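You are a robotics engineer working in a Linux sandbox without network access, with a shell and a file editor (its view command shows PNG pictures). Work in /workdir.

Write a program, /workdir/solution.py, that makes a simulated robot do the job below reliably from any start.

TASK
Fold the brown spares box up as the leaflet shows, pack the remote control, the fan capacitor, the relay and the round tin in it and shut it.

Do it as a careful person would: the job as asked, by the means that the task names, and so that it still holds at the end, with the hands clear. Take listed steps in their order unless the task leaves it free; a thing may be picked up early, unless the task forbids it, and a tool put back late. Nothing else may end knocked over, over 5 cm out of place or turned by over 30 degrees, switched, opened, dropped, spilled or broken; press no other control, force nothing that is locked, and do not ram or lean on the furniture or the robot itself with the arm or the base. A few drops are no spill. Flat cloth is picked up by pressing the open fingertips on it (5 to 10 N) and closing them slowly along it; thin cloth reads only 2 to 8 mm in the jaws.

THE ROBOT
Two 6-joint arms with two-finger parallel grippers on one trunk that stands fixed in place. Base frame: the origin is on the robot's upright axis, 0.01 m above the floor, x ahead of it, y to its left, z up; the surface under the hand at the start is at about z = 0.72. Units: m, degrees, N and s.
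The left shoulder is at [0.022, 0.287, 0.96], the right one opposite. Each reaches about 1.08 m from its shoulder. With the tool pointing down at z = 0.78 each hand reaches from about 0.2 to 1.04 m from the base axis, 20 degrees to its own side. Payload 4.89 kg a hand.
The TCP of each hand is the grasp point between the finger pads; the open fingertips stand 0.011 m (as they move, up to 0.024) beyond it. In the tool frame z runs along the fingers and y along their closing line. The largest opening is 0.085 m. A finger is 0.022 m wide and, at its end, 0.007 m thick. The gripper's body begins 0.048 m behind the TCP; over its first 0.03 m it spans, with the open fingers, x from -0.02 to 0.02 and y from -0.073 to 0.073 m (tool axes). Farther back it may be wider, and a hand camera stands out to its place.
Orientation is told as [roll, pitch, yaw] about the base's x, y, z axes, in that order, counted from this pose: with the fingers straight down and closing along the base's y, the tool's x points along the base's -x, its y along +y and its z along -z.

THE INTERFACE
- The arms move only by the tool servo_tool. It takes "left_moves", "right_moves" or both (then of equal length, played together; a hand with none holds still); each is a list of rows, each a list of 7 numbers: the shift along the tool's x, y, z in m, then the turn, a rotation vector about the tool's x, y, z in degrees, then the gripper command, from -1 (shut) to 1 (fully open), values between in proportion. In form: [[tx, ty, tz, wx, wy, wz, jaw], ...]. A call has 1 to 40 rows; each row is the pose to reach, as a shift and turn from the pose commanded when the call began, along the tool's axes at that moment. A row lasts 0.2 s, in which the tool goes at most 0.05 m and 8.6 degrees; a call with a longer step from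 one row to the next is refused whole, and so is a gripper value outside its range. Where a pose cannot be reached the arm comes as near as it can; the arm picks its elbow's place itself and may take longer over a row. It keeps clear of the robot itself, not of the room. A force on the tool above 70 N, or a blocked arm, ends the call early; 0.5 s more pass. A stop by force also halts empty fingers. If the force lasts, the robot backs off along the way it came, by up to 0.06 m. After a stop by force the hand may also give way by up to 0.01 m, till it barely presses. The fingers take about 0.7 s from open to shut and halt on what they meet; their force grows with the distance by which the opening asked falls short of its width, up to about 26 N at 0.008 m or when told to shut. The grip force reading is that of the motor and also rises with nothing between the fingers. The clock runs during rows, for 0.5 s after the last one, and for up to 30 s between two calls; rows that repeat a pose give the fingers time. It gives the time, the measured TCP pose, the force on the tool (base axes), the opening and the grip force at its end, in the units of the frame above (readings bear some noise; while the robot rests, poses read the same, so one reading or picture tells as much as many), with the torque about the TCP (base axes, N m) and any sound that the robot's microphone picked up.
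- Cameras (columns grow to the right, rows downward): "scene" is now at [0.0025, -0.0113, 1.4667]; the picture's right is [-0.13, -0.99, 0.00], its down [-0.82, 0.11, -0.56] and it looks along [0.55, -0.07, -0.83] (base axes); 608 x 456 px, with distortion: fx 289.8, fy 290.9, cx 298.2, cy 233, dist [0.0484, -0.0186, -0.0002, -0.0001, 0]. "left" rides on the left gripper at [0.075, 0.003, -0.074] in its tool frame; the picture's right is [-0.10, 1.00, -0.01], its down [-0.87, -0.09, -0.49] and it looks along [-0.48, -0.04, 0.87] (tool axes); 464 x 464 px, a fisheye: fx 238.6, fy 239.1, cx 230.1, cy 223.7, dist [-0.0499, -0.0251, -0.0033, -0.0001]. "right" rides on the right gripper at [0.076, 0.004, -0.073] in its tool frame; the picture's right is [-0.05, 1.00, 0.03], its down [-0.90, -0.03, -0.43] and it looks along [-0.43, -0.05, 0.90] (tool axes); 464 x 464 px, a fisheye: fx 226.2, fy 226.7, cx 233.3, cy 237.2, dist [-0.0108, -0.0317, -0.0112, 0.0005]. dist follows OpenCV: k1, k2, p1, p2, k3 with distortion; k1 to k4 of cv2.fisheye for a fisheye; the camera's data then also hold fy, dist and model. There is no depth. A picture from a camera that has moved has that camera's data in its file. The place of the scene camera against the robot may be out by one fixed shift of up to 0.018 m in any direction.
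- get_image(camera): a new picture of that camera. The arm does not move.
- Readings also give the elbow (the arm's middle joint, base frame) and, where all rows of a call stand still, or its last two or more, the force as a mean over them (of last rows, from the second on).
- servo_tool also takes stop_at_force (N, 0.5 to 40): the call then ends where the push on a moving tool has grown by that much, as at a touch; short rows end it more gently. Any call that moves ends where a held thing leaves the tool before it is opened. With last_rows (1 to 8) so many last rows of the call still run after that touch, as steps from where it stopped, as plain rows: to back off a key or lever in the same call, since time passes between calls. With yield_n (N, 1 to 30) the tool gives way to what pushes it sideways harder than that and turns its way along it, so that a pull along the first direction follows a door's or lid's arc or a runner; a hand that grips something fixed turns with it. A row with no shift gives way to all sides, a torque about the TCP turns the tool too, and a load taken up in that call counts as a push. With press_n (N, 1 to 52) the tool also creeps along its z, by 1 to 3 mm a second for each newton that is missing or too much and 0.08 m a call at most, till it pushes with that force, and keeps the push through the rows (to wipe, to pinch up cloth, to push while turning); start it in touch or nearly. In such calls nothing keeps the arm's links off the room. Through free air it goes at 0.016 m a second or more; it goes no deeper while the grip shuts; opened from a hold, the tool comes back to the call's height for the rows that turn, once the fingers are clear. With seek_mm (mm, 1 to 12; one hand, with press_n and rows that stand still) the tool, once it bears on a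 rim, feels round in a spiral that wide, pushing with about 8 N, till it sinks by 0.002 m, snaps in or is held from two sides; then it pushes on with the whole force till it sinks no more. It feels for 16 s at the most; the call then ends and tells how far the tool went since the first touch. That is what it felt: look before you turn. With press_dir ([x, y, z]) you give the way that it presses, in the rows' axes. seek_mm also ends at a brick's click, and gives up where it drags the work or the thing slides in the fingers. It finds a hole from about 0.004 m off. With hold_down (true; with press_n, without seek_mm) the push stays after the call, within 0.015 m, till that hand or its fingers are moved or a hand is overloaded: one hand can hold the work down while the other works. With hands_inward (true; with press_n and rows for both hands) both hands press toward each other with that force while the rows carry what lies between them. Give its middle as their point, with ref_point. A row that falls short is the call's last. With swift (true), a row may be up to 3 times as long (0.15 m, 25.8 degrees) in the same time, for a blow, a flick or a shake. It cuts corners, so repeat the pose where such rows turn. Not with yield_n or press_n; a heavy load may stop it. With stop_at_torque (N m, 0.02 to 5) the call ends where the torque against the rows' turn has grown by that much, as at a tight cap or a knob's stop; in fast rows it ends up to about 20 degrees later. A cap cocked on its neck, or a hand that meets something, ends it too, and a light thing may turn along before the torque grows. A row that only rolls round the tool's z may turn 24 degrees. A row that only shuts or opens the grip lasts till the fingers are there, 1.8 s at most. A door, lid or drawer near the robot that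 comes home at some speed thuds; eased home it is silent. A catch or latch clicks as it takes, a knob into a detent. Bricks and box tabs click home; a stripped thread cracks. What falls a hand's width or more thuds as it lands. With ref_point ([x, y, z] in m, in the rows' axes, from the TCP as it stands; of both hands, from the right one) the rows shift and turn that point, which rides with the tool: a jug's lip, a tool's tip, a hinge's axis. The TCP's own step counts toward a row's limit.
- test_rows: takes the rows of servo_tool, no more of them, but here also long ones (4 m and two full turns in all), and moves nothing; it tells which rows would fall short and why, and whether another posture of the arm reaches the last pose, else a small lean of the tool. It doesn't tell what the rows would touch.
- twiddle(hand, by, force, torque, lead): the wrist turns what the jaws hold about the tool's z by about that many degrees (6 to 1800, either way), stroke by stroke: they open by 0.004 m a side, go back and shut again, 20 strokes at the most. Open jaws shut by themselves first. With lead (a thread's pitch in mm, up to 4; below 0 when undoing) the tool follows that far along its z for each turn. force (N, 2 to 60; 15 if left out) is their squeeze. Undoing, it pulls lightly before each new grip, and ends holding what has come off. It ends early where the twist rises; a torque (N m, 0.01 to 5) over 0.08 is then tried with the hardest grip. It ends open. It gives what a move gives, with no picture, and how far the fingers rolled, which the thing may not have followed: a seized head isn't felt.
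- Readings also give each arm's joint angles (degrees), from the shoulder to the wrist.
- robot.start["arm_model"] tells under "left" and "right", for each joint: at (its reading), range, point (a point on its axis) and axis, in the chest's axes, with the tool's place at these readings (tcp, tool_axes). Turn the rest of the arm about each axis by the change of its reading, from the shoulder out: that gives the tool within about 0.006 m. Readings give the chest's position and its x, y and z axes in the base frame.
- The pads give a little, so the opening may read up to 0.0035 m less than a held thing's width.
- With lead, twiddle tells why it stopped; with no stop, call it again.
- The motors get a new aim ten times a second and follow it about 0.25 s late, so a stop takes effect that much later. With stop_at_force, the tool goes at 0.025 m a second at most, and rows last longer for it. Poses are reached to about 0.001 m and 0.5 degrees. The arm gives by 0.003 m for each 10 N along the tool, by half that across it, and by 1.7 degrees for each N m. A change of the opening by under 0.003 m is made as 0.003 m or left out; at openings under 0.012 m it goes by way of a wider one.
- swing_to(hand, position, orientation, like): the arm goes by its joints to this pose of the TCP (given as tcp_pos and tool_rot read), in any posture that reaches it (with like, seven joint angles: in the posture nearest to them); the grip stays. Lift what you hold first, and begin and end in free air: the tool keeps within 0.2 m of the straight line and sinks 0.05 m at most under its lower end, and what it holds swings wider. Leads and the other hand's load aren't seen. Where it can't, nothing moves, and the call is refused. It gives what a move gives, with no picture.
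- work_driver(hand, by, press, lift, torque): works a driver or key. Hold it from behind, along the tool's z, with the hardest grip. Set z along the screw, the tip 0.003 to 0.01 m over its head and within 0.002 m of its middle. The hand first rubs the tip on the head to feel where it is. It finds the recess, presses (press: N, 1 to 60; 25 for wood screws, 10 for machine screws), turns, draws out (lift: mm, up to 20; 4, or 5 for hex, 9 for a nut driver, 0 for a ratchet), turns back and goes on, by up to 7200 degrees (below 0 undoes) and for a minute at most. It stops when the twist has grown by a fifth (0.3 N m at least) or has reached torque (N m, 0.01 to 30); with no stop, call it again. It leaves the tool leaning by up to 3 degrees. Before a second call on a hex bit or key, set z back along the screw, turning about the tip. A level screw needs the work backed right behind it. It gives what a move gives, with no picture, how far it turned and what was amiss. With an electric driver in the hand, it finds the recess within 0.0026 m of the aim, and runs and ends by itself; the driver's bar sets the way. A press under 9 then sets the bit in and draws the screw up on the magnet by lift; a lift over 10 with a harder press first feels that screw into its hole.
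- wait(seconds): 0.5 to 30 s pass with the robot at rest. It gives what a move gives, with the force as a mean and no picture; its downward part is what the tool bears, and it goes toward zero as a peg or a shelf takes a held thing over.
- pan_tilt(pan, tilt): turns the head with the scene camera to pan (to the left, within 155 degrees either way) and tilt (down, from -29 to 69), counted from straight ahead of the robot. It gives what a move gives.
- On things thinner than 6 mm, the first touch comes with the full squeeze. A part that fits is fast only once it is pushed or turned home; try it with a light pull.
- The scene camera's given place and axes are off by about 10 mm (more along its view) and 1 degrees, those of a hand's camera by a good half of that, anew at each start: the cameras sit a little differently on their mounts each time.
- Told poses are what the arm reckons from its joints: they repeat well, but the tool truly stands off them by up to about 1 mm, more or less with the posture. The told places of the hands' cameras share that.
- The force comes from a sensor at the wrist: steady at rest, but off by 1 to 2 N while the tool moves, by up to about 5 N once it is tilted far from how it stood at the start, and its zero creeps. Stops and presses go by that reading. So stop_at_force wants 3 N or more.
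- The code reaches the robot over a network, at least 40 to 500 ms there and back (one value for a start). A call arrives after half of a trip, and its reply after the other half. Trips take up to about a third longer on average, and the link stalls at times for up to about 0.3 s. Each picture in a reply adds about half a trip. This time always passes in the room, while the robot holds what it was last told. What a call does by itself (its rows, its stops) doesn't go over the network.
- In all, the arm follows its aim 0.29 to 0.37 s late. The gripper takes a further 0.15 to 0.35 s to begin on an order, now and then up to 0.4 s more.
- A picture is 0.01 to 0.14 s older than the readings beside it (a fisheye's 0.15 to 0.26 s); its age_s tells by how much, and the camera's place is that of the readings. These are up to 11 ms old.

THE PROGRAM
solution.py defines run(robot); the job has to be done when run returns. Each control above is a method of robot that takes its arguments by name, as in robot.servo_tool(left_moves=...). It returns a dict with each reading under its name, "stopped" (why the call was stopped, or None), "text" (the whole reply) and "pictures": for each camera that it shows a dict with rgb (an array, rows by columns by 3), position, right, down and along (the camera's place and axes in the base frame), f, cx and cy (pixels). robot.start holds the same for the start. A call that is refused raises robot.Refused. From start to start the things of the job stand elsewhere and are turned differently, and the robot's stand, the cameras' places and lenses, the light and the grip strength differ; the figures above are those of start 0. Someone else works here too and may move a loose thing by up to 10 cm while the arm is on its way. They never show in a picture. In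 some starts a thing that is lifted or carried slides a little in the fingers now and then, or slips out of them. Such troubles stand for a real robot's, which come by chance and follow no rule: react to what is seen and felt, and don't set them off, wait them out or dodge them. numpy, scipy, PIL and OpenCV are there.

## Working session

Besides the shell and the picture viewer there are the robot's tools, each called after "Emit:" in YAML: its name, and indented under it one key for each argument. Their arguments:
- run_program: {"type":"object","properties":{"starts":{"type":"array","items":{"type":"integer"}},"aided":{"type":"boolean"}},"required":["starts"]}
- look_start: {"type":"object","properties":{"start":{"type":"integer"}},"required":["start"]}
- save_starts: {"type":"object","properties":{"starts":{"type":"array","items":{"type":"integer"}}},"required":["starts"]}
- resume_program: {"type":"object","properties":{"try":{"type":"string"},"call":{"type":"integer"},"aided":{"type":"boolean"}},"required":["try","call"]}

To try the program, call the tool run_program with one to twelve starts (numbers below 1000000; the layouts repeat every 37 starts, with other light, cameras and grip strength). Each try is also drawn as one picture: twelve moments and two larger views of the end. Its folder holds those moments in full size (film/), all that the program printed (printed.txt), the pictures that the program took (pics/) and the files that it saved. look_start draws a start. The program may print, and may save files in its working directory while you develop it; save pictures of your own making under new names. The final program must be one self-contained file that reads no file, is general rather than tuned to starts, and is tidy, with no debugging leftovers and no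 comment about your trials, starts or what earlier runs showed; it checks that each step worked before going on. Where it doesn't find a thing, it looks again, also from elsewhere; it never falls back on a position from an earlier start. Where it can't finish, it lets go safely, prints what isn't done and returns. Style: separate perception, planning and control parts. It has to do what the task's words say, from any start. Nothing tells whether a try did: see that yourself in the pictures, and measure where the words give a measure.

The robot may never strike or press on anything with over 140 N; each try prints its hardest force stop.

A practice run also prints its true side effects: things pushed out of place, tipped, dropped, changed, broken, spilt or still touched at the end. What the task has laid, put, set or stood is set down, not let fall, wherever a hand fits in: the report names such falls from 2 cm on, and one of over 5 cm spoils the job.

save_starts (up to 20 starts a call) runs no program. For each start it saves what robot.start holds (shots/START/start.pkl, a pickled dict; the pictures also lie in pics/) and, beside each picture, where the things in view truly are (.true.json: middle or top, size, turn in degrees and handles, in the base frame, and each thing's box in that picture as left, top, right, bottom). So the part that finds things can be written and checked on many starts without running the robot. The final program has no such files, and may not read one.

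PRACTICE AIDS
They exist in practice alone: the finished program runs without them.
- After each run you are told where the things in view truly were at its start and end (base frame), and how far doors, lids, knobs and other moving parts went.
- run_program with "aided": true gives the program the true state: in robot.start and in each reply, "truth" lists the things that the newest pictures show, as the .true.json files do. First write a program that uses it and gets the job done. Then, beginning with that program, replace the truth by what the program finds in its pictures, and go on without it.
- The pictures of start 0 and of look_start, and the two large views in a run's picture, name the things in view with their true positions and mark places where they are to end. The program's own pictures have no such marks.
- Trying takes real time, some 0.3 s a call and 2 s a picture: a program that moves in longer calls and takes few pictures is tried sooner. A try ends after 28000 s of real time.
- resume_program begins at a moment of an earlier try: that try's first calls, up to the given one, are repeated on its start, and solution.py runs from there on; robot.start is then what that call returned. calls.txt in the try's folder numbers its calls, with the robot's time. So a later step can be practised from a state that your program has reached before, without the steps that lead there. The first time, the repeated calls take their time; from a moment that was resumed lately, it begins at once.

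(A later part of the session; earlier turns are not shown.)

Emit:
run_program:
  starts: [43,80,117]
  aided: true

```text
start 43: the program ran to its end; ended at 54 s after 15 calls; force stops 0; side effects: spares box is still touched; picture: runs/041_start43/film.png
truly, at the start (base frame, m): brown spares box middle [0.706, 0.164, 0.724], turned -34.0 degrees; remote control middle [0.39, -0.173, 0.736], turned -148.0 degrees; brown spares box inside top [0.707, 0.165, 0.726], turned -34.0 degrees; fan capacitor middle [0.476, -0.215, 0.737], turned -2.0 degrees; relay middle [0.457, -0.154, 0.737], turned -102.0 degrees; round tin middle [0.471, -0.098, 0.736], turned -62.0 degrees; brown spares box left back ear middle [0.658, 0.314, 0.724], turned to 0.0 degrees (shut 90.0, open 0.0); brown spares box left side middle [0.604, 0.233, 0.724], turned to -0.0 degrees (shut 90.0, open 0.0); blue picking tray middle [0.433, -0.169, 0.729], turned -174.0 degrees; brown spares box back wall middle [0.761, 0.245, 0.724], turned to -0.0 degrees (shut 90.0, open 0.0); box leaflet middle [0.947, -0.179, 0.855], turned -147.0 degrees; brown spares box left lid wing middle [0.722, 0.388, 0.724], turned to 0.0 degrees (shut 90.0, open 0.0); brown spares box left front ear middle [0.549, 0.152, 0.724], turned to -0.0 degrees (shut 90.0, open 0.0); brown spares box lid middle [0.813, 0.323, 0.724], turned to -0.0 degrees (shut 90.0, open 0.0); brown spares box inner wall middle [0.617, 0.033, 0.724], turned to -0.0 degrees (shut 90.0, open 0.0); brown spares box right front ear middle [0.753, 0.014, 0.724], turned to -0.0 degrees (shut 90.0, open 0.0)
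truly, at the end (base frame, m): brown spares box middle [0.71, 0.161, 0.724], turned -35.0 degrees; remote control middle [0.39, -0.173, 0.736], turned -148.0 degrees; brown spares box inside top [0.711, 0.163, 0.726], turned -35.0 degrees; fan capacitor middle [0.476, -0.215, 0.737], turned -2.0 degrees; relay middle [0.457, -0.154, 0.737], turned -102.0 degrees; round tin middle [0.471, -0.098, 0.736], turned -62.0 degrees; brown spares box left side middle [0.629, 0.218, 0.751], turned to 85.3 degrees (shut 90.0, open 0.0); brown spares box front wall middle [0.654, 0.081, 0.724], turned to 0.0 degrees (shut 90.0, open 0.0); brown spares box left back ear middle [0.681, 0.3, 0.75], turned to -8.1 degrees (shut 90.0, open 0.0); brown spares box wall top middle [0.637, 0.056, 0.724], turned to -0.0 degrees (shut 90.0, open 0.0); brown spares box right side middle [0.811, 0.091, 0.724], turned to 0.0 degrees (shut 90.0, open 0.0); brown spares box left front ear middle [0.57, 0.14, 0.75], turned to -8.1 degrees (shut 90.0, open 0.0); brown spares box inner wall middle [0.62, 0.032, 0.724], turned to -0.0 degrees (shut 90.0, open 0.0); brown spares box right front ear middle [0.755, 0.011, 0.724], turned to 0.0 degrees (shut 90.0, open 0.0); brown spares box back wall middle [0.766, 0.242, 0.724], turned to 0.0 degrees (shut 90.0, open 0.0); brown spares box right back ear middle [0.867, 0.171, 0.724], turned to 0.0 degrees (shut 90.0, open 0.0)
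truly, parts that move: brown spares box left back ear turns from 90 (shut) to 0 (open) degrees: 0 at the start, -19.9 to 0 on the way, -8.1 at the end; brown spares box left side turns from 90 (shut) to 0 (open) degrees: -0 at the start, -0 to 143.3 on the way, 85.3 at the end; brown spares box back wall turns from 90 (shut) to 0 (open) degrees: -0 at the start, -0 to -0 on the way, 0 at the end; brown spares box left lid wing turns from 90 (shut) to 0 (open) degrees: 0 at the start, 0 to 0 on the way, 0 at the end; brown spares box left front ear turns from 90 (shut) to 0 (open) degrees: -0 at the start, -19.9 to -0 on the way, -8.1 at the end; brown spares box lid turns from 90 (shut) to 0 (open) degrees: -0 at the start, -0 to -0 on the way, -0 at the end; brown spares box inner wall turns from 90 (shut) to 0 (open) degrees: -0 at the start, -0 to -0 on the way, -0 at the end; brown spares box right front ear turns from 90 (shut) to 0 (open) degrees: -0 at the start, -0 to -0 on the way, 0 at the end

start 80: the program ran to its end; ended at 50 s after 15 calls; force stops 0; side effects: spares box is still touched; picture: runs/041_start80/film.png
truly, at the start (base frame, m): brown spares box middle [0.706, 0.164, 0.724], turned -34.0 degrees; remote control middle [0.39, -0.173, 0.736], turned -148.0 degrees; brown spares box inside top [0.707, 0.165, 0.726], turned -34.0 degrees; fan capacitor middle [0.476, -0.215, 0.737], turned -2.0 degrees; relay middle [0.457, -0.154, 0.737], turned -102.0 degrees; round tin middle [0.471, -0.098, 0.736], turned -62.0 degrees; blue picking tray middle [0.433, -0.169, 0.729], turned -174.0 degrees; brown spares box left back ear middle [0.658, 0.314, 0.724], turned to 0.0 degrees (shut 90.0, open 0.0); brown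 spares box left side middle [0.604, 0.233, 0.724], turned to -0.0 degrees (shut 90.0, open 0.0); brown spares box back wall middle [0.761, 0.245, 0.724], turned to -0.0 degrees (shut 90.0, open 0.0); brown spares box left lid wing middle [0.722, 0.388, 0.724], turned to 0.0 degrees (shut 90.0, open 0.0); brown spares box left front ear middle [0.549, 0.152, 0.724], turned to -0.0 degrees (shut 90.0, open 0.0); brown spares box lid middle [0.813, 0.323, 0.724], turned to -0.0 degrees (shut 90.0, open 0.0); brown spares box front wall middle [0.651, 0.083, 0.724], turned to -0.0 degrees (shut 90.0, open 0.0); brown spares box wall top middle [0.634, 0.058, 0.724], turned to -0.0 degrees (shut 90.0, open 0.0); brown spares box inner wall middle [0.617, 0.033, 0.724], turned to -0.0 degrees (shut 90.0, open 0.0)
truly, at the end (base frame, m): brown spares box middle [0.71, 0.162, 0.724], turned -35.0 degrees; remote control middle [0.39, -0.173, 0.736], turned -148.0 degrees; brown spares box inside top [0.711, 0.163, 0.726], turned -35.0 degrees; fan capacitor middle [0.476, -0.215, 0.737], turned -2.0 degrees; relay middle [0.457, -0.154, 0.737], turned -102.0 degrees; round tin middle [0.471, -0.098, 0.736], turned -62.0 degrees; brown spares box left side middle [0.608, 0.232, 0.724], turned to 0.1 degrees (shut 90.0, open 0.0); brown spares box front wall middle [0.653, 0.081, 0.724], turned to 0.0 degrees (shut 90.0, open 0.0); brown spares box wall top middle [0.636, 0.057, 0.724], turned to -0.0 degrees (shut 90.0, open 0.0); brown spares box left back ear middle [0.664, 0.312, 0.724], turned to 0.0 degrees (shut 90.0, open 0.0); brown spares box inner wall middle [0.62, 0.032, 0.724], turned to -0.0 degrees (shut 90.0, open 0.0); brown spares box right side middle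 [0.811, 0.091, 0.724], turned to 0.0 degrees (shut 90.0, open 0.0); brown spares box left front ear middle [0.553, 0.152, 0.724], turned to 0.0 degrees (shut 90.0, open 0.0); brown spares box right front ear middle [0.755, 0.011, 0.724], turned to 0.0 degrees (shut 90.0, open 0.0); brown spares box back wall middle [0.766, 0.242, 0.724], turned to 0.0 degrees (shut 90.0, open 0.0); brown spares box right back ear middle [0.866, 0.172, 0.724], turned to 0.0 degrees (shut 90.0, open 0.0)
truly, parts that move: brown spares box left back ear turns from 90 (shut) to 0 (open) degrees: 0 at the start, 0 to 0 on the way, 0 at the end; brown spares box left side turns from 90 (shut) to 0 (open) degrees: -0 at the start, -0 to 0.1 on the way, 0.1 at the end; brown spares box back wall turns from 90 (shut) to 0 (open) degrees: -0 at the start, -0 to -0 on the way, 0 at the end; brown spares box left lid wing turns from 90 (shut) to 0 (open) degrees: 0 at the start, 0 to 0 on the way, 0 at the end; brown spares box left front ear turns from 90 (shut) to 0 (open) degrees: -0 at the start, -0 to -0 on the way, 0 at the end; brown spares box lid turns from 90 (shut) to 0 (open) degrees: -0 at the start, -0 to -0 on the way, -0 at the end; brown spares box front wall turns from 90 (shut) to 0 (open) degrees: -0 at the start, -0 to -0 on the way, 0 at the end; brown spares box wall top turns from 90 (shut) to 0 (open) degrees: -0 at the start, -0 to -0 on the way, -0 at the end

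start 117: the program ran to its end; ended at 52 s after 15 calls; force stops 0; side effects: spares box is still touched; picture: runs/041_start117/film.png
truly, at the start (base frame, m): brown spares box middle [0.706, 0.164, 0.724], turned -34.0 degrees; remote control middle [0.39, -0.173, 0.736], turned -148.0 degrees; brown spares box inside top [0.707, 0.165, 0.726], turned -34.0 degrees; fan capacitor middle [0.476, -0.215, 0.737], turned -2.0 degrees; relay middle [0.457, -0.154, 0.737], turned -102.0 degrees; round tin middle [0.471, -0.098, 0.736], turned -62.0 degrees; brown spares box left side middle [0.604, 0.233, 0.724], turned to -0.0 degrees (shut 90.0, open 0.0); brown spares box left front ear middle [0.549, 0.152, 0.724], turned to -0.0 degrees (shut 90.0, open 0.0); brown spares box left back ear middle [0.658, 0.314, 0.724], turned to 0.0 degrees (shut 90.0, open 0.0); brown spares box front wall middle [0.651, 0.083, 0.724], turned to -0.0 degrees (shut 90.0, open 0.0); brown spares box wall top middle [0.634, 0.058, 0.724], turned to -0.0 degrees (shut 90.0, open 0.0); brown spares box inner wall middle [0.617, 0.033, 0.724], turned to -0.0 degrees (shut 90.0, open 0.0); brown spares box back wall middle [0.761, 0.245, 0.724], turned to -0.0 degrees (shut 90.0, open 0.0); blue picking tray middle [0.433, -0.169, 0.729], turned -174.0 degrees; brown spares box left lid wing middle [0.722, 0.388, 0.724], turned to 0.0 degrees (shut 90.0, open 0.0); brown spares box right side middle [0.808, 0.095, 0.724], turned to 0.0 degrees (shut 90.0, open 0.0)
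truly, at the end (base frame, m): brown spares box middle [0.71, 0.161, 0.724], turned -35.0 degrees; remote control middle [0.39, -0.173, 0.736], turned -148.0 degrees; brown spares box inside top [0.711, 0.163, 0.726], turned -35.0 degrees; fan capacitor middle [0.476, -0.215, 0.737], turned -2.0 degrees; relay middle [0.457, -0.154, 0.737], turned -102.0 degrees; round tin middle [0.471, -0.098, 0.736], turned -62.0 degrees; brown spares box left side middle [0.629, 0.218, 0.751], turned to 85.6 degrees (shut 90.0, open 0.0); brown spares box front wall middle [0.654, 0.081, 0.724], turned to 0.0 degrees (shut 90.0, open 0.0); brown spares box left back ear middle [0.681, 0.3, 0.75], turned to -8.9 degrees (shut 90.0, open 0.0); brown spares box wall top middle [0.637, 0.056, 0.724], turned to -0.0 degrees (shut 90.0, open 0.0); brown spares box left front ear middle [0.57, 0.141, 0.75], turned to -9.0 degrees (shut 90.0, open 0.0); brown spares box inner wall middle [0.62, 0.032, 0.724], turned to -0.0 degrees (shut 90.0, open 0.0); brown spares box right side middle [0.811, 0.091, 0.724], turned to 0.0 degrees (shut 90.0, open 0.0); brown spares box right front ear middle [0.755, 0.011, 0.724], turned to 0.0 degrees (shut 90.0, open 0.0); brown spares box back wall middle [0.766, 0.242, 0.724], turned to 0.0 degrees (shut 90.0, open 0.0); brown spares box right back ear middle [0.867, 0.171, 0.724], turned to 0.0 degrees (shut 90.0, open 0.0)
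truly, parts that move: brown spares box left side turns from 90 (shut) to 0 (open) degrees: -0 at the start, -0 to 143.8 on the way, 85.6 at the end; brown spares box left front ear turns from 90 (shut) to 0 (open) degrees: -0 at the start, -21.3 to -0 on the way, -9 at the end; brown spares box left back ear turns from 90 (shut) to 0 (open) degrees: 0 at the start, -21.2 to 0 on the way, -8.9 at the end; brown spares box front wall turns from 90 (shut) to 0 (open) degrees: -0 at the start, -0 to -0 on the way, 0 at the end; brown spares box wall top turns from 90 (shut) to 0 (open) degrees: -0 at the start, -0 to -0 on the way, -0 at the end; brown spares box inner wall turns from 90 (shut) to 0 (open) degrees: -0 at the start, -0 to -0 on the way, -0 at the end; brown spares box back wall turns from 90 (shut) to 0 (open) degrees: -0 at the start, -0 to -0 on the way, 0 at the end; brown spares box left lid wing turns from 90 (shut) to 0 (open) degrees: 0 at the start, 0 to 0 on the way, 0 at the end
```

```bash
cd /workdir; for n in 3 2 1; do ./L $n 200 | grep -E "^(runs|F|to|rel|arc|edge)"; done
```

```text
runs/041_start43
edge t=20/28 L[-157.6   20.1   -1.8] F[-11.4   2.3   2.3] R[ 12.1 -20.5   9.3] F[ 3.4 -4.7 14.8] box[ 3.1 -0.3  0. ] -0.2 tilt0 
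arc t=22/34 L[-153.8   20.6   15.1] F[-10.4   2.2  -0.2] R[ 12.8 -20.4   9.3] F[ 4.8 -5.1 14.9] box[ 4.3 -0.2  0. ] -0.3 tilt0 LS=18.3
rel t=24/37 L[-167.1   19.4    3.2] F[-0.5 -0.1  0.4] R[ 12.8 -20.4   9.3] F[ 4.5 -4.5 15.2] box[ 4.3 -0.2  0. ] -0.3 tilt0 LS=3.2
edge t=28/42 L[-156.3   19.6   -0.9] F[-4.8 -0.7  0.2] R[ 12.7 -20.3   9.3] F[ 5.  -4.5 15.1] box[ 4.2 -0.1  0. ] -0.3 tilt0 LS=3.0
arc t=32/49 L[-135.3   20.3   36.5] F[-7.7  0.2  4.4] R[ 13.1 -20.1   9.5] F[ 5.8 -3.9 14.7] box[ 5.  -0.2  0. ] -0.8 tilt0 LS=53.4
F t=32/49 L[-135.3   20.3   36.5] F[-7.7  0.2  4.4] R[ 13.1 -20.1   9.5] F[ 5.8 -3.9 14.7] box[ 5.  -0.2  0. ] -0.8 tilt0 LS=53.4
to90 t=34/52 L[-110.6   19.7   42.7] F[-2.8 -1.3 -0.4] R[ 13.1 -20.1   9.5] F[ 5.2 -3.8 14.9] box[ 5.  -0.2  0. ] -0.8 tilt0 LS=82.9
F90 t=36/56 L[-110.5   19.8   42.7] F[-2.7 -1.  -0.4] R[ 13.1 -20.    9.5] F[ 5.2 -3.7 15. ] box[ 4.9 -0.1  0. ] -0.8 tilt0 LS=83.0
to150 t=38/60 L[-66.6  19.8  30.2] F[-8.6  0.4  5.6] R[ 13.1 -20.    9.5] F[ 5.4 -3.8 15.3] box[ 4.9 -0.1  0. ] -0.8 tilt0 LS=142.4 LFE=-15.1 LBE=-15.0
rel t=54/84 L[-128.3   20.1   34.1] F[0.8 0.1 1.1] R[ 13.  -19.9   9.5] F[ 4.9 -4.2 15. ] box[ 4.9 -0.1  0. ] -0.8 tilt0 LS=85.3 LFE=-8.1 LBE=-8.1
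runs/041_start80
edge t=18/29 L[-157.3   19.9   -0.9] F[-10.3   2.1   2.5] R[ 12.3 -20.7  10.4] F[ 3.9 -3.5 15.9] box[ 3.2 -0.5  0. ] -0.4 tilt0 
arc t=21/34 L[-150.    19.4   16.4] F[-0.6  0.1  0. ] R[ 12.8 -20.6  10.4] F[ 4.7 -3.4 15.6] box[ 4.4 -0.4  0. ] -0.6 tilt0 
rel t=22/36 L[-167.3   19.2    3.6] F[-0.3 -0.3  0.3] R[ 12.8 -20.5  10.4] F[ 4.4 -3.9 16. ] box[ 4.3 -0.2  0. ] -0.5 tilt0 
edge t=26/41 L[-156.    19.3   -1.1] F[-4.1  0.5 -0.4] R[ 12.8 -20.5  10.4] F[ 4.6 -3.4 15.6] box[ 4.2 -0.1  0. ] -0.5 tilt0 
arc t=29/47 L[-133.1   19.4   34.5] F[-0.5 -0.1  0. ] R[ 12.5 -20.3  10.3] F[ 4.8 -2.9 15.7] box[4.5 0.1 0. ] -0.9 tilt0 
F t=29/47 L[-133.1   19.4   34.5] F[-0.5 -0.1  0. ] R[ 12.5 -20.3  10.3] F[ 4.8 -2.9 15.7] box[4.5 0.1 0. ] -0.9 tilt0 
to90 t=31/50 L[-109.5   19.1   43.3] F[-0.5 -0.2  0.2] R[ 12.5 -20.4  10.3] F[ 4.6 -3.  15.6] box[4.5 0.1 0. ] -0.9 tilt0 
F90 t=33/52 L[-109.5   19.1   43.4] F[-0.6 -0.3  0.1] R[ 12.5 -20.4  10.3] F[ 4.7 -3.  15.6] box[4.5 0.1 0. ] -0.9 tilt0 
to150 t=35/56 L[-64.6  19.7  29. ] F[-0.6  0.1 -0.2] R[ 12.4 -20.3  10.3] F[ 4.3 -2.8 15.8] box[4.4 0.3 0. ] -0.7 tilt0 
rel t=50/78 L[-128.2   19.5   34.5] F[ 0.9 -0.   0.1] R[ 12.2 -20.2  10.3] F[ 3.9 -2.3 15.7] box[4.1 0.4 0. ] -0.5 tilt0 
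runs/041_start117
edge t=19/29 L[-157.    20.3   -1.8] F[-10.4   1.7   2.1] R[ 11.5 -20.3   9.5] F[ 2.9 -3.  16.1] box[ 3.2 -0.5  0. ] -0.4 tilt0 
arc t=21/34 L[-153.8   20.6   14.9] F[-9.5  3.5 -1.3] R[ 11.9 -20.3   9.5] F[ 3.2 -3.4 15.7] box[ 4.4 -0.4  0. ] -0.4 tilt0 LS=17.8
rel t=23/37 L[-167.    20.1    3.8] F[-0.1  0.1  0.4] R[ 11.8 -20.2   9.5] F[ 2.7 -3.3 16.2] box[ 4.4 -0.4  0. ] -0.4 tilt0 LS=3.1
edge t=26/42 L[-156.1   20.    -1.3] F[-4.9  0.8  0.9] R[ 11.8 -20.2   9.5] F[ 2.9 -2.9 15.8] box[ 4.4 -0.4  0. ] -0.4 tilt0 LS=3.1
arc t=30/50 L[-135.    20.3   36.4] F[-7.1  0.5  3.8] R[ 12.1 -20.    9.8] F[ 3.8 -2.2 15.6] box[ 4.6 -0.3  0. ] -0.6 tilt0 LS=54.0
F t=30/50 L[-135.    20.3   36.4] F[-7.1  0.5  3.8] R[ 12.1 -20.    9.8] F[ 3.8 -2.2 15.6] box[ 4.6 -0.3  0. ] -0.6 tilt0 LS=54.0
to90 t=32/53 L[-110.5   19.9   42.6] F[-3.3 -1.2  0.1] R[ 12.1 -20.    9.7] F[ 3.6 -2.1 15.8] box[ 4.6 -0.3  0. ] -0.6 tilt0 LS=83.4
F90 t=34/56 L[-110.4   19.9   42.6] F[-3.1 -1.3  0.1] R[ 12.  -19.9   9.7] F[ 3.6 -2.  15.9] box[ 4.6 -0.3  0. ] -0.6 tilt0 LS=83.4
to150 t=36/60 L[-66.4  19.8  30.4] F[-10.1  -1.1   6.7] R[ 12.  -19.9   9.8] F[ 3.9 -1.3 15.2] box[ 4.7 -0.2  0. ] -0.7 tilt0 LS=142.6 LFE=-15.7 LBE=-15.7
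rel t=52/82 L[-127.4   20.    34.6] F[ 0.4 -0.4  0.2] R[ 12.1 -19.9   9.7] F[ 3.6 -1.9 15.8] box[4.8 0.1 0. ] -1.0 tilt0 LS=85.6 LFE=-9.0 LBE=-8.9
```

```bash
cd /workdir && ls && cat lib0.py && cat lib1.py
```

```text
L
LL
P
cam.py
dry.py
lib0.py
lib1.py
mont.py
ov.py
pics
runs
shots
solution.py
st1.py
start0
t1.py
t2.py
tr.py
v
import numpy as np, cv2, pickle
from scipy.spatial.transform import Rotation as Rot, Slerp
np.set_printoptions(precision=1,suppress=True,linewidth=200)
R0=np.diag([-1.,1,-1])
H=('left','right')
import time
T0=time.time()
def print(*a):
    open('log.txt','a').write(' '.join(str(x) for x in a)+'\n')
def rpy2R(r): return Rot.from_euler('xyz',r,degrees=True).as_matrix()@R0
def R2rpy(R): return Rot.from_matrix(R@R0.T).as_euler('xyz',degrees=True)
def rot(ax,deg): return Rot.from_euler(ax,deg,degrees=True).as_matrix()
def tiplen(w): return 11+np.sqrt(57.5**2-(w/2-5.5)**2)-44.0
PIV={'back wall':(0,71.5),'left side':(-96.5,0),'right side':(96.5,0),'front wall':(0,-71.5)}
SH={'left side':'LS','right side':'RS','left front ear':'LFE','right front ear':'RFE','front wall':'FW','wall top':'WT','inner wall':'IW','left back ear':'LBE','right back ear':'RBE','back wall':'BW','lid':'LID','left lid wing':'LW','right lid wing':'RW','lid flap':'FL'}
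def things(r):
    t=r['truth']
    if isinstance(t,dict): t=t.get('things',t)
    return {x['name']:x for x in t}
def boxpose(r):
    T=things(r); b=T['brown spares box']; A=[(0,0)];B=[b['centre'][:2]]
    for n,p in PIV.items():
        if 'brown spares box '+n in T: A.append(p);B.append(T['brown spares box '+n]['pivot'][:2])
    A=np.array(A,float);B=np.array(B)*1000
    a=A-A.mean(0);c=B-B.mean(0)
    yaw=np.degrees(np.arctan2((a[:,0]*c[:,1]-a[:,1]*c[:,0]).sum(),(a*c).sum())) if len(A)>2 else b['yaw']
    R=rot('z',yaw); o=np.r_[B.mean(0)-R[:2,:2]@A.mean(0),(b['foot_top_z'][0]+b['foot_top_z'][1]+b['centre'][2])/3*1000-1.5]
    return o,R
def O(yaw=0,lean=0,to=0):
    """hand yawed, then its wrist leaned toward direction 'to' (box frame)"""
    t=np.radians(to)
    return Rot.from_rotvec(np.radians(lean)*np.array([-np.sin(t),np.cos(t),0])).as_matrix()@rot('z',yaw)@R0
def W(p,R,w=0,at=(0,0,0)):
    """waypoint: the point 'at' (tool axes, from the middle of the tips) is at p"""
    return (np.array(p,float)-R@(np.array(at,float)+[0,0,tiplen(w)]),R,w)
class Arms:
    def __init__(s,robot,frame=None):
        s.r=robot; s.last=robot.start
        if 'left_tcp_pos' not in s.last: s.last=robot.wait(seconds=0.5)
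        s.o,s.R=frame or boxpose(s.last)
        s.cmd={h:s.meas(h) for h in H}
    def meas(s,h): return s.R.T@(np.array(s.last[h+'_tcp_pos'])*1000-s.o),s.R.T@rpy2R(s.last[h+'_tool_rot']),float(np.clip(s.last[h+'_grip_width']*1000,0,85))
    def tip(s,h):
        p,R,w=s.meas(h); return p+R[:,2]*tiplen(w)
    def F(s,h): return s.R.T@np.array(s.last[h+'_ft_force'])
    def go(s,left=None,right=None,v=40,w=8,hold=0,**kw):
        P={h:([p] if isinstance(p,tuple) else list(p)) for h,p in zip(H,(left,right)) if p is not None}
        n=max(len(p) for p in P.values())
        P={h:[s.cmd[h]]+p+[p[-1]]*(n-len(p)) for h,p in P.items()}
        D={h:[] for h in P}
        for i in range(n):
            rv={h:Rot.from_matrix(p[i][1].T@p[i+1][1]).as_rotvec() for h,p in P.items()}
            m=int(max(max(1,np.ceil(np.linalg.norm(p[i+1][0]-p[i][0])/v),np.ceil(np.degrees(np.linalg.norm(rv[h]))/w)) for h,p in P.items()))
            for h,p in P.items():
                for k in range(1,m+1):
                    f=k/m; D[h].append((p[i][0]*(1-f)+p[i+1][0]*f,p[i][1]@Rot.from_rotvec(rv[h]*f).as_matrix(),p[i+1][2]))
        for h in D: D[h]+=[D[h][-1]]*hold
        N=len(next(iter(D.values())))
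        for a in range(0,N,40):
            rows={}
            for h,d in D.items():
                p0,Ra,_=s.cmd[h]
                rows[h+'_moves']=[[float(x) for x in (*(Ra.T@(p-p0)/1000),*Rot.from_matrix(Ra.T@R).as_rotvec(degrees=True),np.clip(wd/42.5-1,-1,1))] for p,R,wd in d[a:a+40]]
            s.last=s.r.servo_tool(**rows,**kw)
            for h,d in D.items():
                s.cmd[h]=d[a:a+40][-1]
                if s.last['stopped'] or 'press_n' in kw or 'yield_n' in kw: s.cmd[h]=s.meas(h)[:2]+(s.cmd[h][2],)
            ex=[l for l in s.last['text'].split('\n') if not l.startswith(('left_','right_','chest','head','clock','left joints','right joints','stops so far'))]
            if ex: print('   !!',ex)
            if 'out of reach' in s.last['text'] or (s.last['stopped'] and 'stop_at_force' not in kw and 'held thing' not in s.last['text']): s.log('ABORT'); raise RuntimeError('abort')
            if 'now the measured' in s.last['text']: s.cmd={h:s.meas(h)[:2]+(s.cmd[h][2],) for h in H}
            if s.last['stopped']: break
        return s.last
    def ang(s,r=None):
        T=things(r or s.last)
        return ' '.join(f"{v}={T['brown spares box '+k]['now']:.1f}" for k,v in SH.items() if 'brown spares box '+k in T and abs(T['brown spares box '+k]['now'])>=0.2)
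    def log(s,tag='',hands=H):
        out=f"{tag} t={s.last['clock']:.0f}/{time.time()-T0:.0f} "
        for h in hands: out+=f"{h[0].upper()}{s.tip(h)} F{s.F(h)} "
        try:
            o,R=boxpose(s.last); d=s.R.T@(o-s.o); Rr=s.R.T@R
            out+=f"box{d} {np.degrees(np.arctan2(Rr[1,0],Rr[0,0])):.1f} tilt{things(s.last)['brown spares box']['tilt']} "
        except KeyError: pass
        print(out+s.ang())
    def pic(s,c):
        return s.r.get_image(camera=c)
HG={'LS':(None,(-96.5,0),(0,1)),'RS':(None,(96.5,0),(0,-1)),'FW':(None,(0,-71.5),(-1,0)),'BW':(None,(0,71.5),(1,0)),
'LFE':('LS',(0,-68.1),(-1,0)),'RFE':('RS',(0,-68.1),(-1,0)),'LBE':('LS',(0,68.1),(1,0)),'RBE':('RS',(0,68.1),(1,0)),
'WT':('FW',(0,-124.6),(-1,0)),'IW':('WT',(0,-131.3),(-1,0)),'LID':('BW',(0,124.6),(1,0)),
'LW':('LID',(-92,0),(0,1)),'RW':('LID',(92,0),(0,-1)),'FL':('LID',(0,257.9),(1,0))}
def frame(n,ang):
    if n is None: return np.zeros(3),np.eye(3)
    par,p,ax=HG[n]; o,R=frame(par,ang); p=np.r_[p,1.5]
    Q=Rot.from_rotvec(np.r_[ax,0]*np.radians(ang.get(n,0))).as_matrix()
    return o+R@(p-Q@p),R@Q
def pt(n,ang,q):
    o,R=frame(n,ang); return o+R@np.array(q,float)
def push(n,ang,q,Rh,w=0):
    o,R=frame(n,ang); d=Rh.T@R[:,2]
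    return W(o+R@np.array(q,float),Rh,w,at=(11*np.clip(d[0]*4,-1,1),(6+w/2)*np.clip(d[1]*4,-1,1),0))
def up(wp,dz,dx=0,dy=0): return (wp[0]+[dx,dy,dz],wp[1],wp[2])
def now(A):
    T=things(A.last); return {v:T['brown spares box '+k]['now'] for k,v in SH.items() if 'brown spares box '+k in T}
def rebase(A):
    o,R=boxpose(A.last); o[2]=A.o[2]
    A.cmd={h:(R.T@(A.R@p+A.o-o),R.T@A.R@Q,w) for h,(p,Q,w) in A.cmd.items()}; A.o,A.R=o,R
def mv(A,h,p,**k): return A.go(**{h:p},**k)
def mir(P,sx=1,sy=1): return np.array(P,float)[::int(sx*sy)]*[sx,sy]
def rect(x,y0,y1): return np.array([[-x,y0],[x,y0],[x,y1],[-x,y1]],float)
EAR=[(98.9,68.1),(148.7,68.1),(148.7,108),(138.7,127),(98.9,127)]
WING=[(92,130),(110,134),(120,143),(130,160),(136.5,182),(136.5,232),(92,251)]
SIDE=[(96.5,-68.1),(149.7,-68.1),(149.7,68.1),(96.5,68.1)]
POLY={None:rect(96.5,-71.5,71.5),'RS':mir(SIDE),'LS':mir(SIDE,-1),'RBE':mir(EAR),'LBE':mir(EAR,-1),'RFE':mir(EAR,1,-1),'LFE':mir(EAR,-1,-1),
'FW':rect(98,-124.6,-71.5),'WT':rect(94,-131.3,-124.6),'IW':rect(94,-183,-131.3),'BW':rect(98,71.5,124.6),'LID':rect(92,124.6,257.9),'RW':mir(WING),'LW':mir(WING,-1),
'FL':mir([(-86.5,257.9),(86.5,257.9),(74.5,302),(-74.5,302)])}
def outside(n,xy):
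    P=POLY[n]; E=np.roll(P,-1,0)-P; N=np.c_[E[:,1],-E[:,0]]/np.linalg.norm(E,axis=1)[:,None]
    return (xy@N.T-(P*N).sum(1)).max(-1)
def seg(a,b,r,n): return np.c_[np.linspace(a,b,n),np.full(n,r)]
def balls(w):
    t=tiplen(w); ze=t-44.5; y=w/2; f=1-w/85; S=[]
    for x in (-1,1):
        for yy in (y+0.5,y+6): S.append(seg((x*10.5,yy,t-.5),(x*10.5,yy,t-37),.5,14))
        S.append(seg((x*13.5,y+7.7,ze),(x*13.5,13.2,-77.5),6,7))
        S.append(seg((x*7,y+25.7,ze-6.5),(x*7,62-7*f,-87+24*f),6.5,6))
    S=np.vstack(S)
    return np.vstack([S,S*[1,-1,1,1],seg((0,0,-100),(0,0,-270),40,7),seg((81,-8,-84),(81,8,-84),24,2),[(55,0,-105,18)]])
def touch(n,ang,q,Rh,w=0,side=-1):
    """hand just touching panel n (outer face: side=-1), tip over the panel's point q"""
    o,R=frame(n,ang); B=balls(w); B=B[B[:,3]<1]; P=(B[:,:3]-[0,0,tiplen(w)])@(R.T@Rh).T+[q[0],q[1],0]
    m=outside(n,P[:,:2])<B[:,3]
    z=1.5+side*(1.5+(B[m,3]-side*P[m,2]).max())
    return W(o+R@np.array([q[0],q[1],z]),Rh,w)
def ik(h,p,R):
    s=1 if h=='left' else -1; B=np.array([60,s*420,960.]); z=R[:,2]; C=p-242*z; d=C-B
    rho=np.hypot(d[0],d[1]); hd=np.arctan2(d[1],d[0])+s*np.arcsin(min(1,134/rho))
    u=np.array([np.cos(hd),np.sin(hd),0]); n=-s*np.array([-u[1],u[0],0]); a=s*np.cross(n,z); a/=np.linalg.norm(a)
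    W2=C-100*a; W1=W2-134*n; r,zz=(W1-B)@u,(W1-B)[2]; D=np.hypot(r,zz)
    el=np.arctan2(zz,r)+np.arccos(np.clip((425**2+D*D-392**2)/(850*D),-1,1))
    E=B+425*(np.cos(el)*u+[0,0,np.sin(el)])
    q4=np.degrees(np.arccos(np.clip((D*D-425**2-392**2)/(2*425*392),-1,1))); q2=90-np.degrees(el)
    q=[-s*np.degrees(hd),q2,0,q4,q2+q4+np.degrees(np.arctan2(a[2],a@u)),np.degrees(np.arccos(n@z)),s*np.degrees(np.arctan2(np.cross(a,R[:,0])@z,-a@R[:,0]))]
    S=np.vstack([seg(W2-25*a,C,42,4),seg(W1-20*n,W2,42,5),seg(W1+7*n,E+7*n,42,10),seg(E,E+150*n,62,3),seg(E+138*n,B+138*n,58,8)])
    return 817-D,np.array(q),S
def body(A,h,wp):
    p,R,w=wp; m,q,S=ik(h,A.o+A.R@p,A.R@R); B=balls(w)
    return m,q,np.vstack([np.c_[B[:,:3]@R.T+p,B[:,3]],np.c_[(S[:,:3]-A.o)@A.R,S[:,3]]])
def gap(S,T): return (np.linalg.norm(S[:,None,:3]-T[None,:,:3],axis=2)-S[:,None,3]-T[None,:,3]).min()
def pgap(S,ang):
    out={}
    for n in POLY:
        o,R=frame(n,ang); P=(S[:,:3]-o)@R
        out[n]=(np.hypot(np.maximum(outside(n,P[:,:2]),0),P[:,2]-1.5)-1.5-S[:,3]).min()
    return out
def chk(A,l=None,r=None,ang=None):
    b=[body(A,h,wp or A.cmd[h]) for h,wp in zip(H,(l,r))]
    s=f'reach {b[0][0]:.0f} {b[1][0]:.0f} q7 {b[0][1][6]:.0f} {b[1][1][6]:.0f} gap {gap(b[0][2],b[1][2]):.0f}'
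    if ang is not None:
        for h,x in zip(H,b): s+=' '+h[0]+':'+','.join(f'{k}{v:.0f}' for k,v in pgap(x[2],ang).items() if v<6)
    return s
def glide(A,h,a,b,n=12):
    s=1 if h=='left' else -1
    q7=lambda p,R:ik(h,A.o+A.R@p,A.R@R)[1][6]
    q0,q1=q7(*a[:2]),q7(*b[:2]); rv=Rot.align_vectors([b[1][:,2]],[a[1][:,2]])[0].as_rotvec(); out=[]
    for f in np.arange(1,n+1)/n:
        p=a[0]*(1-f)+b[0]*f; R=Rot.from_rotvec(rv*f).as_matrix()@a[1]
        out.append((p,R@rot('z',-s*(q0*(1-f)+q1*f-q7(p,R))),b[2]))
    return out
def hop(A,left=None,right=None,z=110):
    P={}
    for h,b in zip(H,(left,right)):
        if b is None: continue
        a=A.cmd[h]; a1=up(a,max(0,z-a[0][2])); b1=up(b,max(0,z-b[0][2]))
        P[h]=[a1]+glide(A,h,a1,b1)+[b]
    g=min(gap(*[body(A,h,P[h][i] if h in P else A.cmd[h])[2] for h in H]) for i in range(14))
    print('  hop gap %.0f'%g,chk(A,left,right,now(A)))
    A.go(**P)
def hold(A,h,xy,Rh,other=None,z=110):
    b=touch(None,{},xy,Rh,side=1); o=H[1-H.index(h)]
    hop(A,**{h:up(b,5),o:other},z=z)
    mv(A,h,up(b,-10),v=2,hold=1); A.log('hold')
def wait(A,t): A.last=A.r.wait(seconds=t)
def lift(A,h,hinge,d,L,Rh,stages=((0,7,26),(4,6,60))):
    d=np.r_[d,0.]; hinge=np.r_[hinge,0.]; at=(-11*np.sign(Rh[:,0]@d),0,0); ez=np.array([0,0,1.]); z0=-1.5
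    g=lambda r,z:W(hinge+d*r+ez*z,Rh,at=at)
    hop(A,**{h:g(L+7,4)})
    for off,pre,top in stages:
        a0=np.arcsin(off/L); r=L-pre
        mv(A,h,[g(L+3,z0),g(r,z0)],v=1.5,hold=1); A.log('edge')
        arc=[g(r*np.cos(a),z0+r*(np.sin(a)-np.sin(a0))) for a in np.arange(a0,np.radians(top),3.5/L)[1:]]
        mv(A,h,arc,hold=1); A.log('arc')
        if top!=stages[-1][2]: mv(A,h,[g(L+6,r*np.sin(np.radians(top))-5),g(L+6,3)],v=8); A.log('rel')
    return g
def sweep(A,h,n,ang,q,Rh,a,t=0,back=50):
    f=lambda x:touch(n,{**ang,n:x},q,Rh)
    print('  sweep',chk(A,**{h[0]:f(a[-1])},ang={**ang,n:a[-1]}))
    mv(A,h,[f(x) for x in a],v=10,hold=1); A.log('to%d'%a[-1])
    if t: wait(A,t)
    if back: mv(A,h,[f(x) for x in np.arange(a[-1]-10,back-1,-10)],v=15,hold=1); A.log('rel')
def side(A,h,sg,y,Rh):
    n='LS' if sg<0 else 'RS'
    lift(A,h,(sg*96.5,y),(sg,0),53,Rh)
    sweep(A,h,n,{},(sg*138,y),Rh,range(80,141,10),6,70)
def sync(A,h): A.cmd[h]=A.meas(h)[:2]+(A.cmd[h][2],)
def look(A,c): A.pic(c); wait(A,.5)
def rollpose(fw,b,lam,yaw=180,d=35,x=0,slack=0):
    ang={'FW':fw,'WT':min(b,90),'IW':max(0,b-90)}; o,R=frame('IW',ang); P=o+R@[x,-131.3-d,0]; n=-R[:,2]
    ey=np.array([0,np.cos(np.radians(lam)),np.sin(np.radians(lam))]); T=P+n*max(0,-7*n@ey)
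    w=58 if b<80 else (T[1]+73)/ey[1]+slack
    return W(T-ey*w/2,O(yaw,lam,-90),w)
def about(wp,c,ax,deg):
    Q=Rot.from_rotvec(np.array(ax,float)*np.radians(deg)).as_matrix(); c=np.array(c,float)
    return (c+Q@(wp[0]-c),Q@wp[1],wp[2])
def jaw(wp,w): return (wp[0],wp[1],w)
def inframe(n,ang,wp):
    o,R=frame(n,ang); return (o+R@wp[0],R@wp[1],wp[2])
```

```bash
cd /workdir && ls -d */ | head -80; cat L LL P; cat dry.py; cat cam.py
```

```text
pics/
runs/
shots/
start0/
v/
#!/bin/bash
d=$(ls -d runs/* | sort -V | tail -${1:-1} | head -1); echo $d; cat $(find $d -name log.txt) | cut -c1-${2:-330}
#!/bin/bash
./L 1 400 | sed -E 's/ (LS|RS|RFE|LFE|FW|WT|IW|LBE|RBE)=(8[789]|9[01])\.[0-9]//g'
#!/bin/bash
d=$(ls -d runs/* | sort -V | tail -1); python3 mont.py v/a.png ${1:-4} ${2:-0.8} $d/pics/*.png
import sys,builtins
src=open('solution.py').read(); exec(src); print=builtins.print
class Arms(Arms):
    def __init__(s,r):
        s.o=np.array([713.,165,723]); s.R=rot('z',10); s.m=[]
        s.cmd={'left':eval(sys.argv[1]),'right':eval(sys.argv[2]) if len(sys.argv)>2 else W((0,-68,13),O(180),9)}
        s.last={h+'_finger_force':0 for h in H}
    def meas(s,h): return s.cmd[h]
    def go(s,left=None,right=None,**k):
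        P={h:([p] if isinstance(p,tuple) else list(p)) for h,p in zip(H,(left,right)) if p is not None}
        for i in range(max(len(p) for p in P.values())):
            for h in P: s.cmd[h]=P[h][min(i,len(P[h])-1)]
            b=[body(s,h,s.cmd[h]) for h in H]; s.m.append((b[0][0],b[1][0],b[0][1][6],b[1][1][6],gap(b[0][2],b[1][2]),min((x[2][:,2]-x[2][:,3]).min() for x in b)))
    def log(s,t='',hands=0):
        if not s.m: return
        m=np.array(s.m); s.m=[]; print(t,'reach',m[:,:2].min(0).round(),'q7L %.0f..%.0f q7R %.0f..%.0f gap %.0f zmin %.0f'%(m[:,2].min(),m[:,2].max(),m[:,3].min(),m[:,3].max(),m[:,4].min(),m[:,5].min()))
    def pic(s,c): pass
def wait(A,t): pass
def now(A): return {}
def rebase(A): pass
run(None)
import numpy as np, cv2, json
def load(f):
    c=json.load(open(f[:-4]+'.json')); c={k:(np.array(v) if isinstance(v,list) else v) for k,v in c.items()}
    c['rgb']=cv2.imread(f)[:,:,::-1].copy(); return c
def project(c,P):
    P=np.asarray(P,float); d=P-c['position']
    x,y,z=d@c['right'],d@c['down'],d@c['along']; k=c['dist']
    if c['model']=='fisheye':
        r=np.hypot(x,y)+1e-12; t=np.arctan2(r,z); t2=t*t
        td=t*(1+t2*(k[0]+t2*(k[1]+t2*(k[2]+t2*k[3]))))
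        td=np.where(t>1.25,9,td)
        u,v=x/r*td,y/r*td
    else:
        z=np.maximum(z,1e-6);a,b=x/z,y/z; r2=a*a+b*b
        g=1+r2*(k[0]+r2*(k[1]+r2*k[4])); g=np.where(r2>2.5,9,g)
        u=a*g+2*k[2]*a*b+k[3]*(r2+2*a*a); v=b*g+k[2]*(r2+2*b*b)+2*k[3]*a*b
    return np.stack([c['cx']+c['f']*u,c['cy']+c['fy']*v],-1)
def rays(c,uv):
    uv=np.asarray(uv,float).reshape(-1,1,2)
    K=np.array([[c['f'],0,c['cx']],[0,c['fy'],c['cy']],[0,0,1]])
    n=(cv2.fisheye.undistortPoints(uv,K,c['dist']) if c['model']=='fisheye' else cv2.undistortPoints(uv,K,c['dist']))[:,0]
    d=n[:,:1]*c['right']+n[:,1:]*c['down']+c['along']
    return d/np.linalg.norm(d,axis=1,keepdims=True)
def ortho(c,o,ex,ey,w,h,res):
    X,Y=np.meshgrid(np.arange(w)*res,np.arange(h)*res)
    P=np.array(o)+X[...,None]*np.array(ex)+Y[...,None]*np.array(ey)
    uv=project(c,P).astype(np.float32)
    return cv2.remap(c['rgb'],uv[...,0],uv[...,1],cv2.INTER_CUBIC)
```

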